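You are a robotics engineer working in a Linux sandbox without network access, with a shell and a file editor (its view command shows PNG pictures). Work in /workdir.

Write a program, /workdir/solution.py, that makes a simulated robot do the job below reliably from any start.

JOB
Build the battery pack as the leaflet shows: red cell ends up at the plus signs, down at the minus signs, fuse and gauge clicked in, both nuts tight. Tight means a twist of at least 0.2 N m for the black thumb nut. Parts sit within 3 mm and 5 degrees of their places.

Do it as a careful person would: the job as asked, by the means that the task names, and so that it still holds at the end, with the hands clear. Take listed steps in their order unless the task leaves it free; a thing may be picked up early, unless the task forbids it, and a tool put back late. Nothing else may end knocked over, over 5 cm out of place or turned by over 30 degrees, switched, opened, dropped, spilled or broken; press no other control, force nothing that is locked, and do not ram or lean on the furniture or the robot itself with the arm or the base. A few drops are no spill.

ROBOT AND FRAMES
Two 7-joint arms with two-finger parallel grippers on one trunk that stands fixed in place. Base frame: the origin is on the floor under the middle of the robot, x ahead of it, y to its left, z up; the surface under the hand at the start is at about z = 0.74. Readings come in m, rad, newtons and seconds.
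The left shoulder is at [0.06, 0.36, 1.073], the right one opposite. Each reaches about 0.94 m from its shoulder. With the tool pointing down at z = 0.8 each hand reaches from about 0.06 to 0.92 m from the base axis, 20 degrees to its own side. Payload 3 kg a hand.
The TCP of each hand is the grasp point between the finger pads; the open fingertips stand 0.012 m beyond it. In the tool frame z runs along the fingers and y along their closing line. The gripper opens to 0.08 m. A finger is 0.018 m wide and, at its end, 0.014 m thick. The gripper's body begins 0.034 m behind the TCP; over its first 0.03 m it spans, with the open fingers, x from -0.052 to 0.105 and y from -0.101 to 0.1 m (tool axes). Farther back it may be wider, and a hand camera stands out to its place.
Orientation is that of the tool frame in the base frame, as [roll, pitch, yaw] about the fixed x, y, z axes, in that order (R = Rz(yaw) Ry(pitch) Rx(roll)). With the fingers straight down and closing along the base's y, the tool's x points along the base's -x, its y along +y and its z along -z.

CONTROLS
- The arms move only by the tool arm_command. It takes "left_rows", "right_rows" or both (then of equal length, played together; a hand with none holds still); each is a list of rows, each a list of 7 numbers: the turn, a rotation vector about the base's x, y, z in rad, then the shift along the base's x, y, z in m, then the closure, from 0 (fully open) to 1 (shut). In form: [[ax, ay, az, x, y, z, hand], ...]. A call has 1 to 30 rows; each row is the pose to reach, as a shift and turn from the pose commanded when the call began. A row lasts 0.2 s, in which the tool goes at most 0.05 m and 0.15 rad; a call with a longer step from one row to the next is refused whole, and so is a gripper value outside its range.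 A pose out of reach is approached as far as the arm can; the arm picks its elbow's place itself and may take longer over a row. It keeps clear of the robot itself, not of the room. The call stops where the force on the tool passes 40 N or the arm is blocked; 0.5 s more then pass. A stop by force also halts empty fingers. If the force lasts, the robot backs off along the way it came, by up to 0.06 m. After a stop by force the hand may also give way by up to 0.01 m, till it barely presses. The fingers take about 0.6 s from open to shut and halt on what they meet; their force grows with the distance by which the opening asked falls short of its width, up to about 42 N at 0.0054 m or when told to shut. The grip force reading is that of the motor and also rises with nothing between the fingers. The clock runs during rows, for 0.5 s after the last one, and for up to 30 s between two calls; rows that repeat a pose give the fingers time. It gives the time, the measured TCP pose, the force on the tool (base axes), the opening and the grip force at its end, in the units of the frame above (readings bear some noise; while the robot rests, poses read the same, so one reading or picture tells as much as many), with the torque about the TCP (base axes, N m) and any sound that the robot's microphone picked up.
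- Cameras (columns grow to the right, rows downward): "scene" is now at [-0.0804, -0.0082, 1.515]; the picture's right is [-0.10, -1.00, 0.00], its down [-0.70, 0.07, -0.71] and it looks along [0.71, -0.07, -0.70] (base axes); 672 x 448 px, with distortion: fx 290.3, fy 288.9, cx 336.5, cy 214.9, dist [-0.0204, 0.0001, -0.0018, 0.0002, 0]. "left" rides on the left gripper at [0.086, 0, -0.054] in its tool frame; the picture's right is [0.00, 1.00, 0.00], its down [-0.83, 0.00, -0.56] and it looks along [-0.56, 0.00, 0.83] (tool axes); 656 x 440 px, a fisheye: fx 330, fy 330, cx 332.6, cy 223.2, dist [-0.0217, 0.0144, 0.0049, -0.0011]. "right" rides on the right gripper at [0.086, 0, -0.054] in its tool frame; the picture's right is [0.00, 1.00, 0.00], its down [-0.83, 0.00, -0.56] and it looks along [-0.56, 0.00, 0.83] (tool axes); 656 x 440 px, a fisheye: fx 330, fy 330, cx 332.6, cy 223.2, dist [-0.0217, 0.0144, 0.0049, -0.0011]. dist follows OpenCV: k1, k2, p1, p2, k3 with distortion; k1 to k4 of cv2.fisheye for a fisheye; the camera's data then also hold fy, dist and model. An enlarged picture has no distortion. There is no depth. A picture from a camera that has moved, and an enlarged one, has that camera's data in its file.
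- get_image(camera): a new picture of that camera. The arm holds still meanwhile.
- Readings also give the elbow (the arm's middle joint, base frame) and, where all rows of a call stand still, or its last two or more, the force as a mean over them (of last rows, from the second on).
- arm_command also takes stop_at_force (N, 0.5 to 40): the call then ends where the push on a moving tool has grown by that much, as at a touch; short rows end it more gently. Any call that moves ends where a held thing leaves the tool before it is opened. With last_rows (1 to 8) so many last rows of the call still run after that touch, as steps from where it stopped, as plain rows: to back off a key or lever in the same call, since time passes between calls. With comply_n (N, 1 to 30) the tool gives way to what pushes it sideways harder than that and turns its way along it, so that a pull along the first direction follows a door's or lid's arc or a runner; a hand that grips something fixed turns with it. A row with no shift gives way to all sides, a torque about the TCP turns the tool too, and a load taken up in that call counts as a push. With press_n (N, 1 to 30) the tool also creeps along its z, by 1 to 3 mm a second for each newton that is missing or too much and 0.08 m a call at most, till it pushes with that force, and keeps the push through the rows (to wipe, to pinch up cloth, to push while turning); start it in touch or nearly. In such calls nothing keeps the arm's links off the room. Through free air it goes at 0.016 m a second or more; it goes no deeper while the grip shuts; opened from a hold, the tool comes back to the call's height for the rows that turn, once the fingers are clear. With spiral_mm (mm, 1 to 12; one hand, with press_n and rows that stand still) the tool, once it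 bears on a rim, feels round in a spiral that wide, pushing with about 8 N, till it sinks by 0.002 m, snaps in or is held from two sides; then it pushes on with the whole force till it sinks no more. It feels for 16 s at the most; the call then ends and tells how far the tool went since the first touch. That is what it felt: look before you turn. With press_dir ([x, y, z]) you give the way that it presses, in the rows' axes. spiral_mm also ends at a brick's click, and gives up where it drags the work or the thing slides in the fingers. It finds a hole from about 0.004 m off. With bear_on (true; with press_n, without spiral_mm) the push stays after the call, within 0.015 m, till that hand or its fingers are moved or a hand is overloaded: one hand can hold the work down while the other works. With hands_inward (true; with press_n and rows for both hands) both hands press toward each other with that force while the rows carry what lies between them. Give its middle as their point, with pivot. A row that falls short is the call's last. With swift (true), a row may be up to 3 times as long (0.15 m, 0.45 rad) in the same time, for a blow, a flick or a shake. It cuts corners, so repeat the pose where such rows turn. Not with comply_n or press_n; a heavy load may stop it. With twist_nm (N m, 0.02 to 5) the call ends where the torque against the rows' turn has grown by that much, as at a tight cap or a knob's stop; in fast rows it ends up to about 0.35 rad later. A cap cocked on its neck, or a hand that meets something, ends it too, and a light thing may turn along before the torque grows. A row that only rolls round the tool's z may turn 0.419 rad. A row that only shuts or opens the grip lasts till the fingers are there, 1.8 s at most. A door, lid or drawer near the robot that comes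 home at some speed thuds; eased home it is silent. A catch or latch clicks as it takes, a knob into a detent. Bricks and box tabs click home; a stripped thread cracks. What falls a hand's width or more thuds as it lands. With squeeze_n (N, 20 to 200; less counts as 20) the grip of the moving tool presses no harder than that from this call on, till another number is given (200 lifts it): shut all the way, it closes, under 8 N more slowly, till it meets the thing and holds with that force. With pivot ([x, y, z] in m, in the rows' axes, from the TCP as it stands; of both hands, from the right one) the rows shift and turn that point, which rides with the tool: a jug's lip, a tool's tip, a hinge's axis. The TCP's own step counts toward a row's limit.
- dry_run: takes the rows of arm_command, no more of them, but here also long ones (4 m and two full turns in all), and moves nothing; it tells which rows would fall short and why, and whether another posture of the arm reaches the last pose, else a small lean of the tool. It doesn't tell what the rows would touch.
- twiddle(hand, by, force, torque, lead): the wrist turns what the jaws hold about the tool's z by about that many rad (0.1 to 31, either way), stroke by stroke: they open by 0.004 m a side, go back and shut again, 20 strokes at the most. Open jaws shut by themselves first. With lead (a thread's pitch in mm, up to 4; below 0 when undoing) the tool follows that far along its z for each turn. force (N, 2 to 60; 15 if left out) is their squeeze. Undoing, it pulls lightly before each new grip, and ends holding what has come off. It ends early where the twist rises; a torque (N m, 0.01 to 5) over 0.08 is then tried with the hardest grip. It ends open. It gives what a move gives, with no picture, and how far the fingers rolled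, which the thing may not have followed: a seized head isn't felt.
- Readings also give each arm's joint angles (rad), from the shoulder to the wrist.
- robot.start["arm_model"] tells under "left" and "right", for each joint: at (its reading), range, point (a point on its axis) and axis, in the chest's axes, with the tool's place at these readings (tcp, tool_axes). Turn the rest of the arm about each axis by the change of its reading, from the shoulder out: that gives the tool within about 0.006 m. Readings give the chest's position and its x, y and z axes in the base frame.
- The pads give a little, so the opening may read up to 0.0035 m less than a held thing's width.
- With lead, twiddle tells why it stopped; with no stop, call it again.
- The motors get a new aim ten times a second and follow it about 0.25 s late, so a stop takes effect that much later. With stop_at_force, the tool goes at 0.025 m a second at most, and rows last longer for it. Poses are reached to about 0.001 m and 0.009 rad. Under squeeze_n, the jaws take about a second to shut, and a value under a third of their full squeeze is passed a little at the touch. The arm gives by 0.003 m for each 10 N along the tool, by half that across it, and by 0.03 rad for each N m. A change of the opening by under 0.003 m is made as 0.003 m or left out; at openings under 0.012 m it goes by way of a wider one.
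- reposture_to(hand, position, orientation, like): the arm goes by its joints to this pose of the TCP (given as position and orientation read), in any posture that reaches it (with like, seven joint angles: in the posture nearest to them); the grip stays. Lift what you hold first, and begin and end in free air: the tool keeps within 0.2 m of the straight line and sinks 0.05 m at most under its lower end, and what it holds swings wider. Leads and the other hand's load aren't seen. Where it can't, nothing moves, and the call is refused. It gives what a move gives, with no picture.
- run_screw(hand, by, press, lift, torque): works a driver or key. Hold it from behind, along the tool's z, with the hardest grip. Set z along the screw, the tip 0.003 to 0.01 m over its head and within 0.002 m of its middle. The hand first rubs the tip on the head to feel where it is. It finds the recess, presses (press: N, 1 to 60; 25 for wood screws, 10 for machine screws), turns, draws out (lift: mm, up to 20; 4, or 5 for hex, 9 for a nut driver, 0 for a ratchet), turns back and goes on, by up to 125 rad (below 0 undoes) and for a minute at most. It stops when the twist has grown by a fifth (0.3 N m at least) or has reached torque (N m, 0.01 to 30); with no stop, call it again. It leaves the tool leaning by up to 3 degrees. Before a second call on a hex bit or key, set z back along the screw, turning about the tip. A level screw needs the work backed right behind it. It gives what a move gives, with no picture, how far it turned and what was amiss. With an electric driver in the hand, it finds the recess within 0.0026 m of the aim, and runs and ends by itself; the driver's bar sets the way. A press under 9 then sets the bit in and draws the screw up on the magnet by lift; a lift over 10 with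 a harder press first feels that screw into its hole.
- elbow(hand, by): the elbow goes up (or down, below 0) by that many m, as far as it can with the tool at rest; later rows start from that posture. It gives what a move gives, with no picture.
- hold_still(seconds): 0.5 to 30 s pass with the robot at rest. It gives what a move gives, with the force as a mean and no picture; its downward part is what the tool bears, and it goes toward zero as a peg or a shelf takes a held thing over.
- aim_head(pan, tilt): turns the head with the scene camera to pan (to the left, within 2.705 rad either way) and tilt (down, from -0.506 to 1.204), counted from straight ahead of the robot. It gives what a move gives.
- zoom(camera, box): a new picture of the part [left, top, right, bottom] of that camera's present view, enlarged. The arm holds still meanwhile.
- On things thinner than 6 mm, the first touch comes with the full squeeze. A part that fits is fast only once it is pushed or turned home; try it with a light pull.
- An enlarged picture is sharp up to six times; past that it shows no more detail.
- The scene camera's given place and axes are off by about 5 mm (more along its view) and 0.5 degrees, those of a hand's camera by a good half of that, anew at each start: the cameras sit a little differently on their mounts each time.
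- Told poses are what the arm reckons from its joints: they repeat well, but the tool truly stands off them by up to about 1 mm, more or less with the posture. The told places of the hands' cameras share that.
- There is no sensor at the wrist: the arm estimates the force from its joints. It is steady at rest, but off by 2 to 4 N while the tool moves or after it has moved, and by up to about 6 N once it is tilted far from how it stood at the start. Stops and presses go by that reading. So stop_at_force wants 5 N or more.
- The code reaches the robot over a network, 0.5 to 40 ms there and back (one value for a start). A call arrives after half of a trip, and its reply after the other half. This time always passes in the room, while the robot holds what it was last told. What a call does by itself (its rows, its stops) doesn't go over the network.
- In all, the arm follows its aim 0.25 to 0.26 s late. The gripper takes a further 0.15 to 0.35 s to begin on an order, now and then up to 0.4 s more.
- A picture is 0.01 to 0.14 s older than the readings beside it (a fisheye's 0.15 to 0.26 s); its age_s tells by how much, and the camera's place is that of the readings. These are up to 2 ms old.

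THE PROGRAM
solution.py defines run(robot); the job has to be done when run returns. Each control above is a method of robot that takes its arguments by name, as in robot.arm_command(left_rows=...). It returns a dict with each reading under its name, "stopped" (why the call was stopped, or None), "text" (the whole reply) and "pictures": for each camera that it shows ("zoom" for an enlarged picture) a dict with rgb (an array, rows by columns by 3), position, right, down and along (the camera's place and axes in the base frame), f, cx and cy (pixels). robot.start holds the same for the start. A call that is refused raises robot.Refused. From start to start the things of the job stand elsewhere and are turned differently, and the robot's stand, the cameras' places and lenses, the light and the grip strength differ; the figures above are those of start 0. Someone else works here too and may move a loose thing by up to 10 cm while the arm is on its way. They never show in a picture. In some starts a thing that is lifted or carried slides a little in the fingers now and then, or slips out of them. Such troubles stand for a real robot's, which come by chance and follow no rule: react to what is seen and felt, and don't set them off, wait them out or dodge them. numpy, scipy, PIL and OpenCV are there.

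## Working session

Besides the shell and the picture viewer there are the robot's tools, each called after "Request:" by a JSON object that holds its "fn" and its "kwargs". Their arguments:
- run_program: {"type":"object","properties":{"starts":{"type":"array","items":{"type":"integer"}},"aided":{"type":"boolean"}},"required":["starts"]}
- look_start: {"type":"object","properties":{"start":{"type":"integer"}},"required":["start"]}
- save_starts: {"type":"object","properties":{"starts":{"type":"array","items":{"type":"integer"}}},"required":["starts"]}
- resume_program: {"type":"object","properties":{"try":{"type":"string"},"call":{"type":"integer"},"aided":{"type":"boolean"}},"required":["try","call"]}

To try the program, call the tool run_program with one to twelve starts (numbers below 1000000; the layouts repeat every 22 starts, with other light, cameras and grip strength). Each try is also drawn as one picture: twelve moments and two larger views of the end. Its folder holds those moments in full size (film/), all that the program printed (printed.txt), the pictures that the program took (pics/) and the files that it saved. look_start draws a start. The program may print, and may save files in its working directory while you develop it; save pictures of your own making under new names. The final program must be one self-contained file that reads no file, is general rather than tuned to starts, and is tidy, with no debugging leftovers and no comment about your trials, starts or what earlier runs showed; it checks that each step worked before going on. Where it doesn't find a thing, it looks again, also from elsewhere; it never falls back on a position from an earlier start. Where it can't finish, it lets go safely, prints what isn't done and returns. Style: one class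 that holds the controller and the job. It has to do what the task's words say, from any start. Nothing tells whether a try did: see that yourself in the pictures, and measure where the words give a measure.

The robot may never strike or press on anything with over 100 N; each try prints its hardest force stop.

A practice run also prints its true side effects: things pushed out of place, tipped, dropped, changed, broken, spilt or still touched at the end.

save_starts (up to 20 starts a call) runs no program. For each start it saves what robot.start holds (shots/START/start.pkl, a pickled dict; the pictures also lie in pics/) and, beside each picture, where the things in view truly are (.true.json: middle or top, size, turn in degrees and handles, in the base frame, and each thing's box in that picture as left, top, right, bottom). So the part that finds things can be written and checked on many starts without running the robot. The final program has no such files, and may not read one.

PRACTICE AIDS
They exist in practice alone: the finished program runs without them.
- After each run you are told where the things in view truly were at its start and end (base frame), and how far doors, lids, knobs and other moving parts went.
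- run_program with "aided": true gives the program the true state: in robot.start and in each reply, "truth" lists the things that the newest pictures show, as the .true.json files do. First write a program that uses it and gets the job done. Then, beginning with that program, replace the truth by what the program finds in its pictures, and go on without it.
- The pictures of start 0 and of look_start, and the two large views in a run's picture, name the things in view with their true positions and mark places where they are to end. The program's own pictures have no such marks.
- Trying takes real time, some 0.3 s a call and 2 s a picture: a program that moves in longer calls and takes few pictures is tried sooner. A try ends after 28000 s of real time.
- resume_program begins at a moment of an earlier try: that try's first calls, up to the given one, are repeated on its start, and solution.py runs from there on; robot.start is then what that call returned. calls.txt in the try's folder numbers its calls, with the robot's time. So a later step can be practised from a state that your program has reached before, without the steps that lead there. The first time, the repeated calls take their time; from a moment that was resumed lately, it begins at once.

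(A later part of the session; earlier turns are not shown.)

```bash
cd /workdir; cat src/d_vision.py src/f_plan.py
```

```text
    # ------------------------------------------------------------ fitting models to pictures

    @staticmethod
    def pixels(view, points):
        local = carry(inverse(view["pose"]), points)
        return local[..., :2] / np.maximum(local[..., 2:], 1e-3) * view["f"] + view["centre"]

    @staticmethod
    def crossings(planes, eye, points):
        """Where the rays from the eye (0) through the points (1) enter and leave a convex solid."""
        slope = (points - eye) @ planes[:, :3].T
        reach = -(planes[:, :3] @ eye + planes[:, 3] + 0.06 * MM) / np.where(abs(slope) < 1e-12, 1e-12, slope)
        return (np.where(slope <= -1e-12, reach, -np.inf).max(1),
                np.where(slope > -1e-12, reach, np.inf).min(1))

    def outline(self, model, place, view, others=(), least=0.0):
        """The model's edge samples that the view shows, with their pixels, normals and colour mixes.

        Details narrower than least, or than a few pixels, are left out."""
        eye = carry(inverse(place), view["pose"][:3, 3])
        scale = view["f"] / np.linalg.norm(eye)
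        sight = unit(eye - model["point"])
        one, two = (sight * model["face1"]).sum(1), (sight * model["face2"]).sum(1)
        on_rim = (one * two <= 0) & (model["rim"] >= 0)
        mix = np.where(on_rim, model["rim"], np.where(np.minimum(one, two) > 0.2, model["crease"], -1))
        index = np.flatnonzero((mix >= 0) & (model["girth"] > max(least, 3 / scale)))
        points, mix, shown = model["point"][index], mix[index], np.ones(len(index), bool)
        for planes in model["planes"]:
            enter, leave = self.crossings(planes, eye, points)
            shown &= (enter >= leave) | (enter >= 1) | (leave <= 0)
            mix[(enter < leave) & (enter >= 1) & on_rim[index]] = ANY
        world, own = carry(place, points), shown.copy()
        for other, where in [*others, *view["screens"]]:
            back = inverse(where)
            for planes in other["planes"]:
                enter, leave = self.crossings(planes, carry(back, view["pose"][:3, 3]), carry(back, world))
                shown &= (enter >= leave) | (enter >= 0.99) | (leave <= 0)
        pixel = self.pixels(view, world)
        along = self.pixels(view, carry(place, points + MM * model["tangent"][index])) - pixel
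        outward = self.pixels(view, carry(place, points + 0.1 * MM * unit(model["out"][index]))) - pixel
        normal = unit(along[:, ::-1] * [1, -1])
        normal *= np.sign((normal * outward).sum(1))[:, None]
        shown &= ((pixel > 3) & (pixel < np.array(view["log"].shape[1::-1]) - 4)).all(1)
        weight = model["weight"][index] * np.minimum(1, np.linalg.norm(along, axis=1) / (scale * MM)) ** 2
        return dict(point=points[shown], pixel=pixel[shown], normal=normal[shown], mix=mix[shown],
                    weight=weight[shown], scale=scale, seen=weight[shown].sum() / (weight[own].sum() + 1e-9))

    @staticmethod
    def seek_edges(view, line, reach):
        """Adds to each sample the three best edges within reach pixels along its normal."""
        steps = np.arange(-int(reach) - 3, int(reach) + 4)
        along = line["normal"][:, ::-1] * [1, -1]
        profile = 0
        for aside in (-1.5, 0, 1.5):
            at = ((line["pixel"] + aside * along)[:, None] + steps[:, None] * line["normal"][:, None])
            at = at.astype(np.float32)
            profile = profile + cv2.remap(view["log"], at[..., 0], at[..., 1], cv2.INTER_LINEAR,
                                          borderMode=cv2.BORDER_REPLICATE) / 3
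        fall = -ndimage.gaussian_filter1d(profile, 1.0, axis=1, order=1, mode="nearest")
        plain = np.linalg.norm(ndimage.gaussian_filter1d(np.exp(profile), 1.0, axis=1, order=1, mode="nearest"),
                               axis=2)
        strength = np.where((line["mix"] == ANY)[:, None], 0.6 * np.linalg.norm(fall, axis=2),
                            np.einsum("nsc,nc->ns", fall, MIXES[line["mix"]]))
        peak = np.zeros_like(strength)
        peak[:, 2:-2] = np.where((strength >= ndimage.maximum_filter1d(strength, 3, axis=1))
                                 & (strength > 0.02), strength, 0)[:, 2:-2]
        rows = np.arange(len(peak))[:, None]
        best = np.argsort(-peak, axis=1)[:, :3]
        value = peak[rows, best]
        best = np.clip(best, 2, len(steps) - 3)
        best += np.argmax([plain[rows, best + k] for k in (-1, 0, 1)], axis=0) - 1
        before, here, after = (plain[rows, best + k] for k in (-1, 0, 1))
        offset = np.clip(0.5 * (after - before) / np.maximum(2 * here - before - after, 1e-6), -1, 1)
        line["found"] = np.where(value > 0.25 * value[:, :1], steps[best] + offset, np.inf)
        line["trust"] = np.minimum(1, value / 0.06)

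    def adjust(self, scene, spread, reaches, start=None):
        """Finds the numbers for which the (model, place, view, others) of scene(numbers) match their pictures.

        spread tells how far each number may be from zero, reaches how far edges are sought in each round.
        Returns the numbers and the share of the expected edges that was found."""
        numbers = np.zeros(len(spread)) if start is None else np.array(start, float)
        share = 0.0
        for reach in reaches:
            lines = [self.outline(*sight, least=0.7 * reach) for sight in scene(numbers)]
            used = [k for k, line in enumerate(lines) if len(line["point"]) > 3]
            if not used:
                return numbers, 0.0
            for k, sight in enumerate(scene(numbers)):
                if k in used:
                    self.seek_edges(sight[2], lines[k], max(2.5, max(reach, 0.35 * MM) * lines[k]["scale"]))
            found, trust, weight = (np.concatenate([lines[k][name] for k in used])
                                    for name in ("found", "trust", "weight"))
            scale = np.concatenate([np.full(len(lines[k]["point"]), lines[k]["scale"]) for k in used])

            def offsets(values):
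                sights = scene(values)
                return np.concatenate([((self.pixels(sights[k][2], carry(sights[k][1], lines[k]["point"]))
                                         - lines[k]["pixel"]) * lines[k]["normal"]).sum(1) for k in used])

            origin = numbers
            slopes = np.stack([offsets(origin + 1e-5 * axis) / 1e-5 for axis in np.eye(len(spread))], 1)
            rows = np.arange(len(found))
            for tightness in (1.2, 1.0, 0.8, 0.6, 0.5):
                limit = np.maximum(1.6, tightness * reach * scale)
                misses = np.clip(found - (slopes @ (numbers - origin))[:, None], -1e3, 1e3)
                votes = trust * np.maximum(0, 1 - (misses / limit[:, None]) ** 2) ** 2
                choice = votes.argmax(1)
                miss, vote = misses[rows, choice], votes[rows, choice]
                weighted = slopes.T * (vote * weight / (0.6 * limit) ** 2)
                numbers = numbers + np.linalg.solve(weighted @ slopes + np.diag(1 / np.square(spread)),
                                                    weighted @ miss - numbers / np.square(spread))
            votes = trust * np.maximum(0, 1 - (misses / np.maximum(limit, 0.35 * MM * scale)[:, None]) ** 2) ** 2
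            share = votes.max(1) @ weight / weight.sum()
        return numbers, share

    def fit(self, model, place, views, others=(), spread=(8, 8, 2, 3, 3, 10), reach=3, about=None, finest=0.3):
        """Refines a model's place from pictures; spread is in mm and degrees, reach in mm.

        Returns the place with the share of the model's edges that was found."""
        reaches = [r * MM for r in (6, 4, 3, 2, 1.4, 1, 0.6, 0.4, 0.3) if finest <= r <= reach]
        change, share = self.adjust(
            lambda values: [(model, nudged(place, values, about), view, others) for view in views],
            spreads(spread), reaches)
        return nudged(place, change, about), share

    def search(self, model, rest, view, spots, yaws, blur, others=()):
        """Scores a model at each spot by the picture's edges; returns the scores and the best place at each."""
        scale = view["f"] / np.linalg.norm(spots.mean(0) - view["pose"][:3, 3])
        sigma = max(0.8, blur * scale)
        smooth = cv2.GaussianBlur(view["log"], (0, 0), sigma)
        slopes = np.stack([cv2.Sobel(smooth, cv2.CV_32F, *axis) for axis in ((1, 0), (0, 1))], 2) * sigma / 8
        size = np.array(smooth.shape[1::-1])
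        scores, places = np.zeros(len(spots)), pose(spots)
        tiles = np.unique((spots[:, :2] - spots[:, :2].min(0)) // 0.07, axis=0, return_inverse=True)[1].ravel()
        for tile in range(tiles.max() + 1):
            index = np.flatnonzero(tiles == tile)
            middle = spots[index].mean(0)
            for turned in spun(yaws) @ rest:
                line = self.outline(model, shifted(turned, middle), view, others, 2 * blur)
                if line["weight"].sum() < 6:
                    continue
                total = np.cumsum(line["weight"])
                some = np.searchsorted(total, np.linspace(0, total[-1], 91)[:-1] + 1e-6)
                pixel = self.pixels(view, spots[index, None] + carry(turned, line["point"][some]))
                column, row = np.clip(pixel + 0.5, 0, size - 1).astype(int).transpose(2, 0, 1)
                fall = -np.einsum("snkc,nk->snc", slopes[row, column], line["normal"][some])
                strength = np.where(line["mix"][some] == ANY, 0.4 * np.linalg.norm(fall, axis=2),
                                    np.einsum("snc,nc->sn", fall, MIXES[line["mix"][some]]))
                score = np.tanh(strength / 0.12).mean(1)
                better = score > scores[index]
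                scores[index[better]] = score[better]
                places[index[better], :3, :3] = turned[:3, :3]
        return scores, places


    # ------------------------------------------------------------ planning hops

    def handling(self, kind, grips, places, relief, rise=0.05, sweep=0):
        """What it costs to hold a part at each place, and the tool's pose there, by hand, place and grip.

        With sweep, the hand must be able to turn the part through that many degrees there."""
        tools = places[:, None, None] @ self.kinds[kind]["spins"] @ grips["frames"][:, None]
        cost = np.full((2,) + tools.shape[:3], np.inf)
        down = tools[..., 2, 2] < -0.55
        for side, hand in enumerate(self.SIDES):
            cost[side][down] = np.maximum(*(self.strain(hand, shifted(tools[down], up * Z), relief)
                                            for up in (0, rise)))
        some = np.isfinite(cost).any(0)
        openings = np.broadcast_to(grips["widths"][:, None] + PLAY, some.shape)
        cost[:, some] += self.crowding(relief, tools[some], openings[some])
        cost = ndimage.maximum_filter1d(cost, 1 + sweep * self.kinds[kind]["turns"] // 360, mode="wrap")
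        place, grip = np.indices(tools.shape[:2])
        return cost.min(-1), tools[place, grip, cost.argmin(-1)]

    def taking(self, part, grips, relief):
        """Like handling, where the part lies; what has failed before costs more."""
        cost, tools = self.handling(part["kind"], grips, part["place"][None], relief)
        for tool in part["failed"]:
            cost += 2 * np.exp(-np.linalg.norm(tools - tool, axis=(-2, -1)) / 0.3)
        return cost + grips["costs"], tools

    def clearings(self, kind, rests, relief, count=8):
        """Free places on the mat, clear of the holder's own, where a part can rest in one of these ways."""
        facts = self.kinds[kind]
        turns = self.holder @ spun(np.arange(0, 360 / facts["turns"], 30))
        level = np.uint8(abs(relief[0] - self.holder[2, 3]) < 1.5 * MM)
        grid = np.mgrid[-360:361:10, -170:121:10, 0:1].reshape(3, -1).T * MM
        spots = carry(self.holder, grid[(abs(grid[:, 0]) > 0.13) | (grid[:, 1] < -0.07)])
        room = self.height(cv2.distanceTransform(level, cv2.DIST_L2, 5), spots) * MM
        score = np.minimum(room, facts["radius"] + 0.04) - 0.12 * np.linalg.norm(spots[:, :2] - (0.62, 0), axis=1)
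        chosen = []
        for _ in range(count):
            chosen.append(spots[score.argmax()])
            score[np.linalg.norm(spots - chosen[-1], axis=1) < 0.17 / np.sqrt(count)] = -1
        places = np.concatenate([
            pose(np.array(chosen)[:, None] - carry(rest, self.models[kind]["extent"])[:, 2].min() * Z,
                 (turns @ rest)[:, :3, :3]).reshape(-1, 4, 4) for rest in rests])
        on_mat = (self.height(self.floor, carry(places, facts["skin"])) > self.holder[2, 3] - 2 * MM).all(1)
        apart = (abs(carry(inverse(self.holder) @ places, facts["skin"])[..., :2]) > (0.085, 0.042)).any(2).all(1)
        return places[on_mat & apart & (self.gap(relief[5 if kind == "holder" else 14], places, facts["skin"]) > -1.5 * MM)]

    def nests(self, kind, relief):
        """Places in the foam blocks or the fuse's stand where a part stays upright, each with a cost."""
        if kind == "fuse":
            return [(self.spot(*FUSE_STAND) @ pose(-4 * MM * Z, turn(X * tilt * DEG)) @ pose(7 * MM * Z), abs(tilt) / 4)
                    for tilt in (0, 3, -3, 6, -6)]
        facts = self.kinds[kind]
        empty = [at for at in FOAMS if self.height(relief[14], self.spot(*at)[:3, 3]) < self.holder[2, 3] + 0.024]
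        return [(self.spot(*at, z) @ turned @ rest, 0) for (z, rest), at, turned
                in product(facts.get("nests", ()), empty, spun(np.arange(0, 360 / facts["turns"], 30)))]

    def askew(self, kind, places):
        """By how many degrees a part at each of these places is tilted from the nearest of its proper rests."""
        facts = self.kinds[kind]
        ups = (np.array(facts["rests"] + facts.get("stands", []))[:, None] @ facts["spins"])[..., 2, :3]
        return np.arccos(np.clip((places[..., 2, :3] @ ups.reshape(-1, 3).T).max(-1), -1, 1)) / DEG

    def grabs(self, part):
        """Rough grips across and along a part, whichever way round it lies."""
        kind, axes = part["kind"], pose(axes=part["place"][:3, :3])
        corners, level = carry(axes, self.models[kind]["extent"]) / MM, self.middle(kind, axes)[2] / MM
        angle = cv2.minAreaRect(np.float32(corners[:, :2]))[2]
        return self.sift(kind, [(inverse(axes) @ frame, width, cost + 0.2 * abs(depth - 5))
                                for depth in (8, 5, 3, 1) for frame, width, cost in snatches(
                                    corners, Z, level - depth, (0, 15, -15, 30, -30, 40, -40, 48, -48),
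                                    angles=(angle, angle + 90))])

    def turn_over(self, part):
        """A hop that lays a fallen part on a free spot, as nearly the right way up as the hand can turn it."""
        kind, relief, grips = part["kind"], self.relief([part]), self.grabs(part)
        first, takes = self.taking(part, grips, relief)
        spots = np.unique(self.clearings(kind, [pose()], relief)[:, :2, 3], axis=0)
        yaws, leans = np.mgrid[-180:180:30, -54:55:9].reshape(2, -1) * DEG
        attitudes = pose(axes=turn(np.outer(yaws, Z)) @ turn(np.outer(leans, Y)) @ DOWN)
        options = []
        for side, _, grip in zip(*np.nonzero(np.isfinite(first))):
            hand, hold = list(self.SIDES)[side], inverse(part["place"]) @ takes[side, 0, grip]
            places = attitudes @ inverse(hold)
            tilts = self.askew(kind, places)
            places, tilts = places[tilts < tilts.min() + 12], tilts[tilts < tilts.min() + 12]
            lowest = carry(places, self.models[kind]["extent"])[..., 2].min(1)
            for spot, drop in product(spots[::2], (0, 0.007, 0.015, 0.025)):
                stages = shifted(places, np.append(spot, self.holder[2, 3] + drop) - np.outer(lowest, Z))
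                costs = sum(self.strain(hand, shifted(stages @ hold, up * Z), relief) for up in (0, 0.05))
                costs += first[side, 0, grip] + np.maximum(0, tilts - 10) / 3 + 150 * drop
                options += [(cost, hand, grip, hold, stage) for cost, stage in zip(costs, stages) if cost < np.inf]
        for cost, hand, grip, hold, stage in sorted(options, key=lambda option: option[0])[:8000]:
            if self.crowding(relief, (stage @ hold)[None], grips["widths"][[grip]] + PLAY)[0] < np.inf:
                return dict(part=part, hand=hand, width=grips["widths"][grip], rough=True, cost=cost + 4 * HOP,
                            take=part["place"] @ hold, place=stage, purpose="stage")
        return None

    def plan(self, part, goals, penalties=0.0, aside=None):
        """The best next hop of a part on its way to one of the goals; None if there is no way.

        With aside, which tells the places that may be used, the hop ends on a stage in any case."""
        kind, facts, relief = part["kind"], self.kinds[part["kind"]], self.relief([part])
        grips = facts["grips"]
        first, takes = self.taking(part, grips, relief)
        rough = "rough" in facts and first.min() > 2 * HOP
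        ends, puts = self.handling(kind, grips, goals, relief, *((0.03, STROKE) if kind == "nut" else (0.07, 0)))
        ends += np.reshape(penalties, (-1, 1)) + np.where(grips["weak"], np.inf, 0)
        purposes = ["goal"] * len(goals)
        if aside or (first + ends).min() > HOP:
            stands = facts.get("stands", facts["rests"])
            clearings = self.clearings(kind, stands, relief, 900 if kind == "holder" else 24 if aside else 8)
            stages, prices = map(np.array, zip(*[(place, kind == "cell") for place in clearings] + self.nests(kind, relief)))
            nests = np.arange(len(stages)) >= len(clearings)
            stops, rests = self.handling(kind, grips, stages, relief)
            onward = np.full((len(stages), 1), np.inf)
            for _ in range(3):
                ending = np.concatenate([ends, stops + onward], 1).min(1, keepdims=True)
                onward = (HOP + prices + (stops + grips["costs"] + ending).min((0, 2)))[:, None]
            if aside:
                onward = np.where(aside(stages)[:, None], np.minimum(onward, 30), np.inf)
            if rough:
                best = np.argsort(self.taking(part, facts["rough"], relief)[0].min((0, 1)))[:60]
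                grips, onward[nests] = {name: column[best] for name, column in facts["rough"].items()}, np.inf
                first, takes = self.taking(part, grips, relief)
                stops, rests = self.handling(kind, grips, stages, relief)
            direct = not (aside or rough)
            purposes = purposes * direct + ["nest" if nest else "stage" for nest in nests]
            ends = np.concatenate([ends] * direct + [stops + onward], 1)
            puts = np.concatenate([puts] * direct + [rests], 1)
        total = first + ends
        if not np.isfinite(total).any():
            return None
        side, place, grip = np.unravel_index(total.argmin(), total.shape)
        take, put = takes[side, 0, grip], puts[side, place, grip]
        return dict(part=part, hand=list(self.SIDES)[side], width=grips["widths"][grip], rough=rough, cost=total.min(),
                    take=take, place=put @ inverse(take) @ part["place"], purpose=purposes[place])
```

```bash
cd /workdir; cat src/e_survey.py
```

```text
    # ------------------------------------------------------------ finding the kit

    def spot(self, x, y, z=0.0):
        """A frame at this place, given in mm in the holder's frame."""
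        return self.holder @ pose(np.multiply((x, y, z), MM))

    def lay_out(self):
        """Sets the things that stay in place by the holder's place, and maps their heights."""
        self.scenery = [(self.models["rails"], self.holder), (self.models["stand"], self.spot(*FUSE_STAND))]
        self.scenery += [(self.models["foam"], self.spot(*at)) for at in FOAMS]
        self.floor = np.full(self.CELLS, self.holder[2, 3] - 8 * MM, np.float32)
        self.raise_relief(self.floor, self.models["mat"], self.holder)
        self.ground = self.floor.copy()
        self.ground[:, :max(0, int((self.holder[1, 3] - WALL - self.CORNER[1]) / MM))] = 2
        for model, place in self.scenery + [self.leaflet]:
            self.raise_relief(self.ground, model, place)

    def the(self, kind):
        for part in self.parts:
            if part["kind"] == kind:
                return part
        raise RuntimeError(f"the {kind} is lost")

    def item(self, part):
        return self.models[part["kind"]], part["place"]

    def find_holder(self):
        self.ground = np.full(self.CELLS, MAT_TOP + 0.12, np.float32)
        model = self.models["holder"]
        for hand, x, y in (("right", 0.75, -0.05), ("left", 0.75, 0.15), ("right", 0.75, -0.3), ("right", 0.55, 0)):
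            self.travel(hand, pose((x - 0.19, y, 1.05), DOWN), 0.08)
            view = self.snap(hand, np.array([x, y, MAT_TOP]), 0.3)
            grid = np.mgrid[x - 0.18:x + 0.18:0.003, y - 0.24:y + 0.24:0.003, MAT_TOP:1].reshape(3, -1).T
            scores, places = self.search(model, pose(), view, grid, [-90], 2 * MM)
            place, share = self.fit(model, places[scores.argmax()], [view], spread=(8, 8, 5, 0.5, 0.5, 5), reach=6)
            if share > 0.55:
                self.holder, self.parts = place, [dict(kind="holder", place=place, built=True, failed=[])]
                self.leaflet = (shape([(np.vstack([oblong(600, 200, 0, (0, 250)), oblong(600, 150, 320, (0, 275))]),
                                        ANY, None)], spacing=50), shifted(place, -8 * MM * Z))
                return self.lay_out()
        raise RuntimeError("the holder was not found")

    def calibrate(self, hand):
        """Finds how the hand's camera truly sits, from pictures of the holder all round.

        The right arm's readings fix the holder's place; the left arm's are made to agree with them there."""
        model, centre, seen = self.models["holder"], pose(0.05 * Z), []
        for sight in [(1, 0, -0.8), (0.3, 1, -1), (0, 0, -1), (0.3, -1, -1)][::-self.SIDES[hand]]:
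            view = self.look_from(hand, self.spot(0, 0, 45)[:3, 3], 0.1, 0.24, sight)
            if view:
                place, _ = self.fit(model, self.holder, [view], spread=(8, 8, 8, 1, 1, 2), reach=6)
                place, share = self.fit(model, place, [view], spread=(4, 4, 4, 1, 1, 1), reach=4)
                if share > 0.6:
                    seen.append((view["told"], inverse(view["pose"]) @ place @ centre))
        if len(seen) < 2:
            raise RuntimeError(f"the {hand} camera does not show the holder")
        square = shifted(spun(-90), (*self.holder[:2, 3], MAT_TOP))

        def misses(values):
            back, skew = inverse(nudged(square, values[:6]) @ centre), nudged(pose(), values[6:])
            errors = [back @ told @ skew @ found for told, found in seen]
            return np.concatenate([np.append(error[:3, 3] / (0.3 * MM), turn_of(error) / (0.1 * DEG)) for error in errors]
                                  + [values / spreads((10, 10, 0.5, 0.05, 0.05, 0.1, 2.5, 2.5, 2.5, 0.3, 0.3, 0.3))])

        values = least_squares(misses, np.zeros(12), loss="soft_l1", f_scale=2, x_scale=MM).x
        place, self.skew[hand] = nudged(square, values[:6]), nudged(pose(), values[6:])
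        if hand == "right":
            self.holder = self.the("holder")["place"] = place
            self.lay_out()
        self.offset[hand] = (self.holder - place)[:3, 3]
        self.aim[hand] = shifted(self.aim[hand], self.offset[hand])

    def find_leaflet(self, views):
        """Finds the card that stands behind the mat, so that the hands can keep off it."""
        model, best = self.models["leaflet"], 0.5
        spots = carry(self.holder, np.mgrid[-150:150:4, 140:260:4, -6:-5].reshape(3, -1).T * MM)
        for view in views:
            scores, places = self.search(model, spun(-90), view, spots, np.arange(-14, 15, 2), 3 * MM)
            place, share = self.fit(model, places[scores.argmax()], views, spread=(8, 8, 1, 1, 1, 3), reach=6)
            if share > best:
                best, self.leaflet = share, (model, place)
        self.lay_out()

    def colour_at(self, view, points):
        pixel = self.pixels(view, points).reshape(-1, 1, 2).astype(np.float32)
        return cv2.remap(view["log"], pixel, None, cv2.INTER_LINEAR, borderValue=(np.nan,) * 3).reshape(-1, 3)

    def tinted(self, view, colour):
        """The picture's pixels that have a colour (mix, least value, share), judged against the mat's."""
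        colours = self.colour_at(view, carry(self.holder, np.mgrid[-370:370:6, -180:130:6, 0:1].reshape(3, -1).T * MM))
        colours = colours[np.isfinite(colours[:, 0])]
        if len(colours) > 1000 or view["hand"] not in self.mat_colour:
            self.mat_colour[view["hand"]] = np.median(colours, 0)
        return np.float32((view["log"] - self.mat_colour[view["hand"]]) @ np.float32(colour[0]) > colour[1])

    def footprint(self, view, items):
        """The picture's pixels that these (model, place) cover."""
        mask = np.zeros(view["log"].shape[:2], np.uint8)
        for model, place in items:
            for corners in model["corners"]:
                points = carry(place, corners)
                if carry(inverse(view["pose"]), points)[:, 2].min() > 0.01:
                    cv2.fillConvexPoly(mask, cv2.convexHull(self.pixels(view, points).round().astype(np.int32)), 1)
        return mask

    def around(self, point, but=None, reach=0.17):
        """The (model, place) of the things near a point."""
        items = self.scenery + [self.item(part) for part in self.parts if part is not but]
        return [item for item in items if np.linalg.norm(item[1][:2, 3] - point[:2]) < reach]

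    def field(self, view, step):
        """A grid of points on the mat and the table below a camera."""
        eye = view["pose"][:3, 3]
        grid = np.mgrid[eye[0] - 0.4:eye[0] + 0.4:step, eye[1] - 0.4:eye[1] + 0.4:step, 0:1].reshape(3, -1).T
        grid[:, 2] = self.height(self.floor, grid)
        return grid[(carry(inverse(self.holder), grid)[:, 1] > -0.23) & (self.height(self.ground, grid) < MAT_TOP + 0.03)]

    def guesses(self, kind, view, but=None, rests=()):
        """Places at which a picture may show a part of this kind, resting as usual or in these ways."""
        model, facts, guesses = self.models[kind], self.kinds[kind], []
        known = [self.item(part) for part in self.parts if part is not but]
        colour = facts["colours"][0]
        fixed = [self.leaflet] + self.scenery * (kind != "cell")
        mask = self.tinted(view, colour) * (1 - self.footprint(view, view["screens"] + known + fixed))
        step = 4 * MM if facts["radius"] > 0.05 else 2 * MM
        eye, grid = view["pose"][:3, 3], self.field(view, step)
        for rest in list(rests) or facts["rests"]:
            if kind == "cell":
                guesses += [self.spot(*at, 32.5) @ rest for at in FOAMS]
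            extent = carry(rest, model["extent"])
            spots, width = grid - extent[:, 2].min() * Z, np.ptp(extent, axis=0)[:2].min()
            dense = cv2.blur(mask, (int(width * view["f"] / (eye[2] - MAT_TOP)) + 1,) * 2)
            pixel = self.pixels(view, spots + carry(rest, facts["middle"])[2] * Z)
            spots = spots[ndimage.map_coordinates(dense, pixel.T[::-1], order=0) > colour[2]]
            if not len(spots):
                continue
            arc = 360 / facts["turns"] if abs(rest[2, 2]) > 0.5 else 360
            yaws = [0] if arc < 20 else np.arange(0, arc, min(12, 1.5 * step / facts["radius"] / DEG))
            scores, places = self.search(model, rest, view, spots, yaws, 0.6 * step, known)
            for _ in range(facts["count"] + 2):
                if scores.max() < 0.25:
                    break
                place = places[scores.argmax()]
                guesses.append(place)
                if kind in LOPSIDED:
                    guesses.append(place @ spun(180))
                scores[np.linalg.norm(spots - place[:3, 3], axis=1) < 0.6 * width] = 0
        return [guess for guess in guesses if abs(self.pixels(view, guess[:3, 3]) / mask.shape[::-1] - 0.5).max() < 0.55]

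    def stain(self, kind, view, but=None):
        """The pixels of a part's colour that no known thing of a like colour accounts for."""
        facts = self.kinds[kind]
        alike = [(model, place) for model, place in self.around(view["pose"][:3, 3], but, 0.6) + [self.leaflet]
                 if any(model is self.models[name] for name in facts["like"])]
        known = cv2.dilate(self.footprint(view, view["screens"] + alike), np.ones((7, 7)))
        return self.tinted(view, facts["colours"][0]) * (1 - known)

    def blot(self, kind, view):
        """The place over which a picture shows most of a part's stain; None if there is too little."""
        facts, spots = self.kinds[kind], self.field(view, 3 * MM)
        spots[:, 2] = self.height(self.relief()[5], spots) + 0.008
        width = girth(self.models[kind]["extent"] / MM) * view["f"] / (view["pose"][2, 3] - MAT_TOP)
        dense = cv2.blur(self.stain(kind, view), (int(width) + 1,) * 2)
        shares = ndimage.map_coordinates(dense, self.pixels(view, spots).T[::-1], order=0)
        return pose(spots[(shares + 2 * spots[:, 2]).argmax()] - facts["middle"]) if shares.max(initial=0) > 0.4 else None

    def tumbles(self, kind, point, views, but=None):
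        """Places near a point at which these pictures may show a part that has fallen and lies any way round."""
        facts, heights, random = self.kinds[kind], self.relief([but])[0], np.random.default_rng(0)
        points = facts["skin"][random.permutation(len(facts["skin"]))[:60]] - facts["middle"]
        stains = []
        for view in views:
            pixel = view["f"] * MM / np.linalg.norm(point - view["pose"][:3, 3])
            stain = self.stain(kind, view, but)
            stains.append(sum(cv2.GaussianBlur(stain, (0, 0), blur * pixel) for blur in (1.5, 5)) / 2)
        reach = facts["radius"] + 0.02
        places = pose(point + random.uniform(-reach, reach, (6000, 3)), Rotation.random(6000, random).as_matrix())
        places[::2, :3, :3] = (spun(random.uniform(0, 360, 3000)) @ FACES[random.integers(6, size=3000)])[:, :3, :3]
        for scatter in (1, 0.6, 0.4, 0.25, 0.15, 0.1):
            places[:, 2, 3] -= self.gap(heights, places, points) * np.where(scatter > 0.5, 1, 0.5)
            world = carry(places, 0.85 * points)
            scores = np.mean([ndimage.map_coordinates(stain, self.pixels(view, world).T[::-1], order=0)
                              for stain, view in zip(stains, views)], (0, 1)) - 2 * places[:, 2, 3]
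            best = places[np.argsort(-scores)[:60]]
            places = np.repeat(best, 30, 0)
            places = pose(places[:, :3, 3] + random.normal(0, scatter * reach / 5, (1800, 3)),
                          turn(random.normal(0, scatter * 0.3, (1800, 3))) @ places[:, :3, :3])
            places[::30] = best
        halves = [pose(), *pose(axes=turn(np.pi * np.eye(3)))]
        return [place @ half @ pose(-facts["middle"]) for place in best[[0, 20]] for half in halves]

    def settled(self, kind, place):
        """The place of a part that seems to lie flat on the mat or the table, set exactly so."""
        facts, corners = self.kinds[kind], self.models[kind]["extent"]
        floor = self.height(self.ground, carry(place, facts["skin"])).max()
        if kind == "cell" and abs(place[2, 2]) < 0.99:
            place = place @ spun(np.arctan2(place[2, 1], place[2, 0]) / DEG)
        up = np.round(place[2, :3])
        level = nudged(place, np.append(0 * X, np.cross(place[:3, :3] @ unit(up), Z)), pose(self.middle(kind, place)))
        level = shifted(level, (floor - carry(level, corners)[:, 2].min()) * Z)
        return level if abs(carry(level, corners) - carry(place, corners))[:, 2].max() < 2.5 * MM else place

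    def examine(self, kind, place, views, but=None, reach=4, coloured=True, freely=False):
        """Fits a part that is at rest to the pictures; returns its place and how well it matches."""
        model, facts = self.models[kind], self.kinds[kind]
        others = self.around(place[:3, 3], but)
        rise, tilt = (3, 6) if freely or facts["radius"] > 0.05 or len(views) > 1 else (0.05, 0.05)
        yaw = 0.01 if kind == "cell" and abs(place[2, 2]) > 0.9 else 8
        place, share = self.fit(model, place, views, others, (6, 6, rise, tilt, tilt, yaw), reach,
                                finest=0.6 if kind == "nut" else 0.3)
        top = carry(place, model["extent"])[:, 2].max()
        taller = [(other, where) for other, where in others if carry(where, other["extent"])[:, 2].max() > top]
        inside = [self.footprint(view, [(model, place)]) * (1 - self.footprint(view, taller + view["screens"]))
                  for view in views]
        fill = min(sum((self.tinted(view, colour) * mask).sum() for view, mask in zip(views, inside)) / colour[2]
                   for colour in facts["colours"]) / (1 + sum(mask.sum() for mask in inside))
        seen = max(self.outline(model, place, view, others)["seen"] for view in views)
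        if seen < 0.3 or kind == "cell" and not self.right_way_round(place, views[0]):
            return place, 0.0
        return place, share * min(1, fill if coloured else 1) * min(1, 0.5 + 0.7 * seen)

    def right_way_round(self, place, view):
        """Whether the end of a cell that faces the camera is red just if it should be."""
        end = np.sign(carry(inverse(place), view["pose"][:3, 3])[2])
        colours = self.colour_at(view, carry(place, circle(11.4, 32.2 * end) * MM))
        return abs(place[2, 2]) < 0.9 or (np.median(colours @ MIXES[RED]) > 0.25) == (end > 0)

    def clashes(self, kind, place, but=None):
        """Whether a part at this place would lie inside another thing."""
        points = carry(place, np.vstack([self.kinds[kind]["skin"], self.kinds[kind]["middle"]]))
        for model, where in self.around(place[:3, 3], but):
            local = carry(inverse(where), points)
            if model is not self.models["foam"] and any(
                    ((local @ planes[:, :3].T + planes[:, 3]).max(1) < -3 * MM).any() for planes in model["planes"]):
                return True
        return any(part["kind"] == kind and np.linalg.norm(part["place"][:3, 3] - place[:3, 3]) < 0.015
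                   for part in self.parts if part is not but)

    def missing(self):
        return [kind for kind, facts in self.kinds.items()
                if sum(part["kind"] == kind for part in self.parts) < facts["count"]]

    def middle(self, kind, place):
        return carry(place, self.kinds[kind]["middle"])

    def look(self, point, radius, distance, sight):
        """A picture of a point by the hand on its side, or else by the other."""
        for hand in sorted(self.SIDES, key=lambda hand: -self.SIDES[hand] * point[1]):
            view = None if self.held[hand] else self.look_from(hand, point, radius, distance, sight)
            if view:
                return view
        return None

    def study(self, kind, place, but=None):
        """Looks closely from two sides; returns how the part lies there and how well that matches."""
        facts, middle = self.kinds[kind], self.middle(kind, place)
        views = [self.look(middle, facts["radius"] + 0.02, 0.2, (0.45, side, -1)) for side in (0.55, -0.55)]
        views = [view for view in views if view]
        if not views:
            return place, 0.0
        guesses = [place] + [guess for view in views for guess in self.guesses(kind, view, but)]
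        guesses = [guess for guess in guesses if not self.clashes(kind, guess, but)]
        best = max([(place, 0.0)] + [self.examine(kind, guess, views, but) for guess in guesses],
                   key=lambda finding: finding[1])
        if best[1] < 0.55:
            guesses = [guess for view in views if kind in SOCKETS for guess in self.guesses(kind, view, but, FACES)]
            fallen = [self.examine(kind, guess, views, but) for guess in guesses]
            fallen += [self.examine(kind, guess, views, but, 6) for guess in self.tumbles(kind, middle, views, but)]
            best = max([best] + [(where, 0.9 * match) for where, match in fallen], key=lambda finding: finding[1])
        if kind == "gauge":
            body = best[0] @ pose(6.5 * MM * Z)
            guesses = [nudged(best[0], np.append(0 * X, X * roll * DEG), body) @ half
                       for roll in (0, 90, 180, 270) for half in spun([0, 180])]
            best = max([best] + [self.examine(kind, guess, views, but, 2) for guess in guesses],
                       key=lambda finding: finding[1])
        return best

    def scan(self, views):
        """Adds the missing parts that these pictures show; small and doubtful ones get a closer look."""
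        findings = {kind: [] for kind in self.missing()}
        for kind, found in findings.items():
            for view in sorted(views, key=lambda view: -self.tinted(view, self.kinds[kind]["colours"][0]).sum()):
                if kind in self.missing():
                    reach = 6 if self.kinds[kind]["radius"] > 0.05 else 3
                    found += [self.examine(kind, guess, [view], reach=reach) for guess in self.guesses(kind, view)]
                    found.sort(key=lambda finding: -finding[1])
                    self.admit(kind, found, 0.8)
            self.admit(kind, found, 0.57)
        for kind, found in findings.items():
            tried = []
            for place, match in found:
                middle = self.middle(kind, place)
                if match > 0.2 and len(tried) < 3 and kind in self.missing() and not self.clashes(kind, place) \
                        and all(np.linalg.norm(middle - other) > 0.02 for other in tried):
                    tried.append(middle)
                    self.admit(kind, [self.study(kind, place)], 0.45, studied=True)

    def admit(self, kind, findings, least, studied=False):
        for place, match in findings if studied or kind not in ("fuse", "gauge") else []:
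            if match > least and kind in self.missing() and not self.clashes(kind, place):
                self.parts.append(dict(kind=kind, place=self.settled(kind, place), built=False, failed=[]))

    def survey(self):
        self.find_holder()
        views = []
        for hand, columns in (("right", (120, 380)), ("left", (-100, -310))):
            self.calibrate(hand)
            for column, y in ((0, 80), (1, 80), (1, -95), (0, -95)):
                views.append(self.look_from(hand, self.spot(columns[column], y, 10)[:3, 3], 0.18, 0.32, (0.3, 0, -1)))
        self.find_leaflet([view for view in views[::4] if view])
        self.scan([view for view in views if view])
        self.seek(self.holder[:3, 3])

    def seek(self, point):
        """Looks for what is missing from ever other places, beginning over this point."""
        stations = [self.spot(x, y)[:3, 3] for x in range(-420, 500, 180) for y in (110, -30, -170)]
        stations.sort(key=lambda station: np.linalg.norm(station - point))
        looks = [(point, (0.3, side, -1)) for side in (0, 0.6, -0.6)]
        for point, sight in looks + [(station, (0.1, side, -1)) for side in (0, 0.5) for station in stations]:
            view = self.missing() and self.look(point, 0.15, 0.28, sight)
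            if view:
                self.scan([view])
                for kind in self.missing():
                    place = self.blot(kind, view)
                    if place is not None:
                        self.admit(kind, [self.study(kind, place)], 0.45, studied=True)
```

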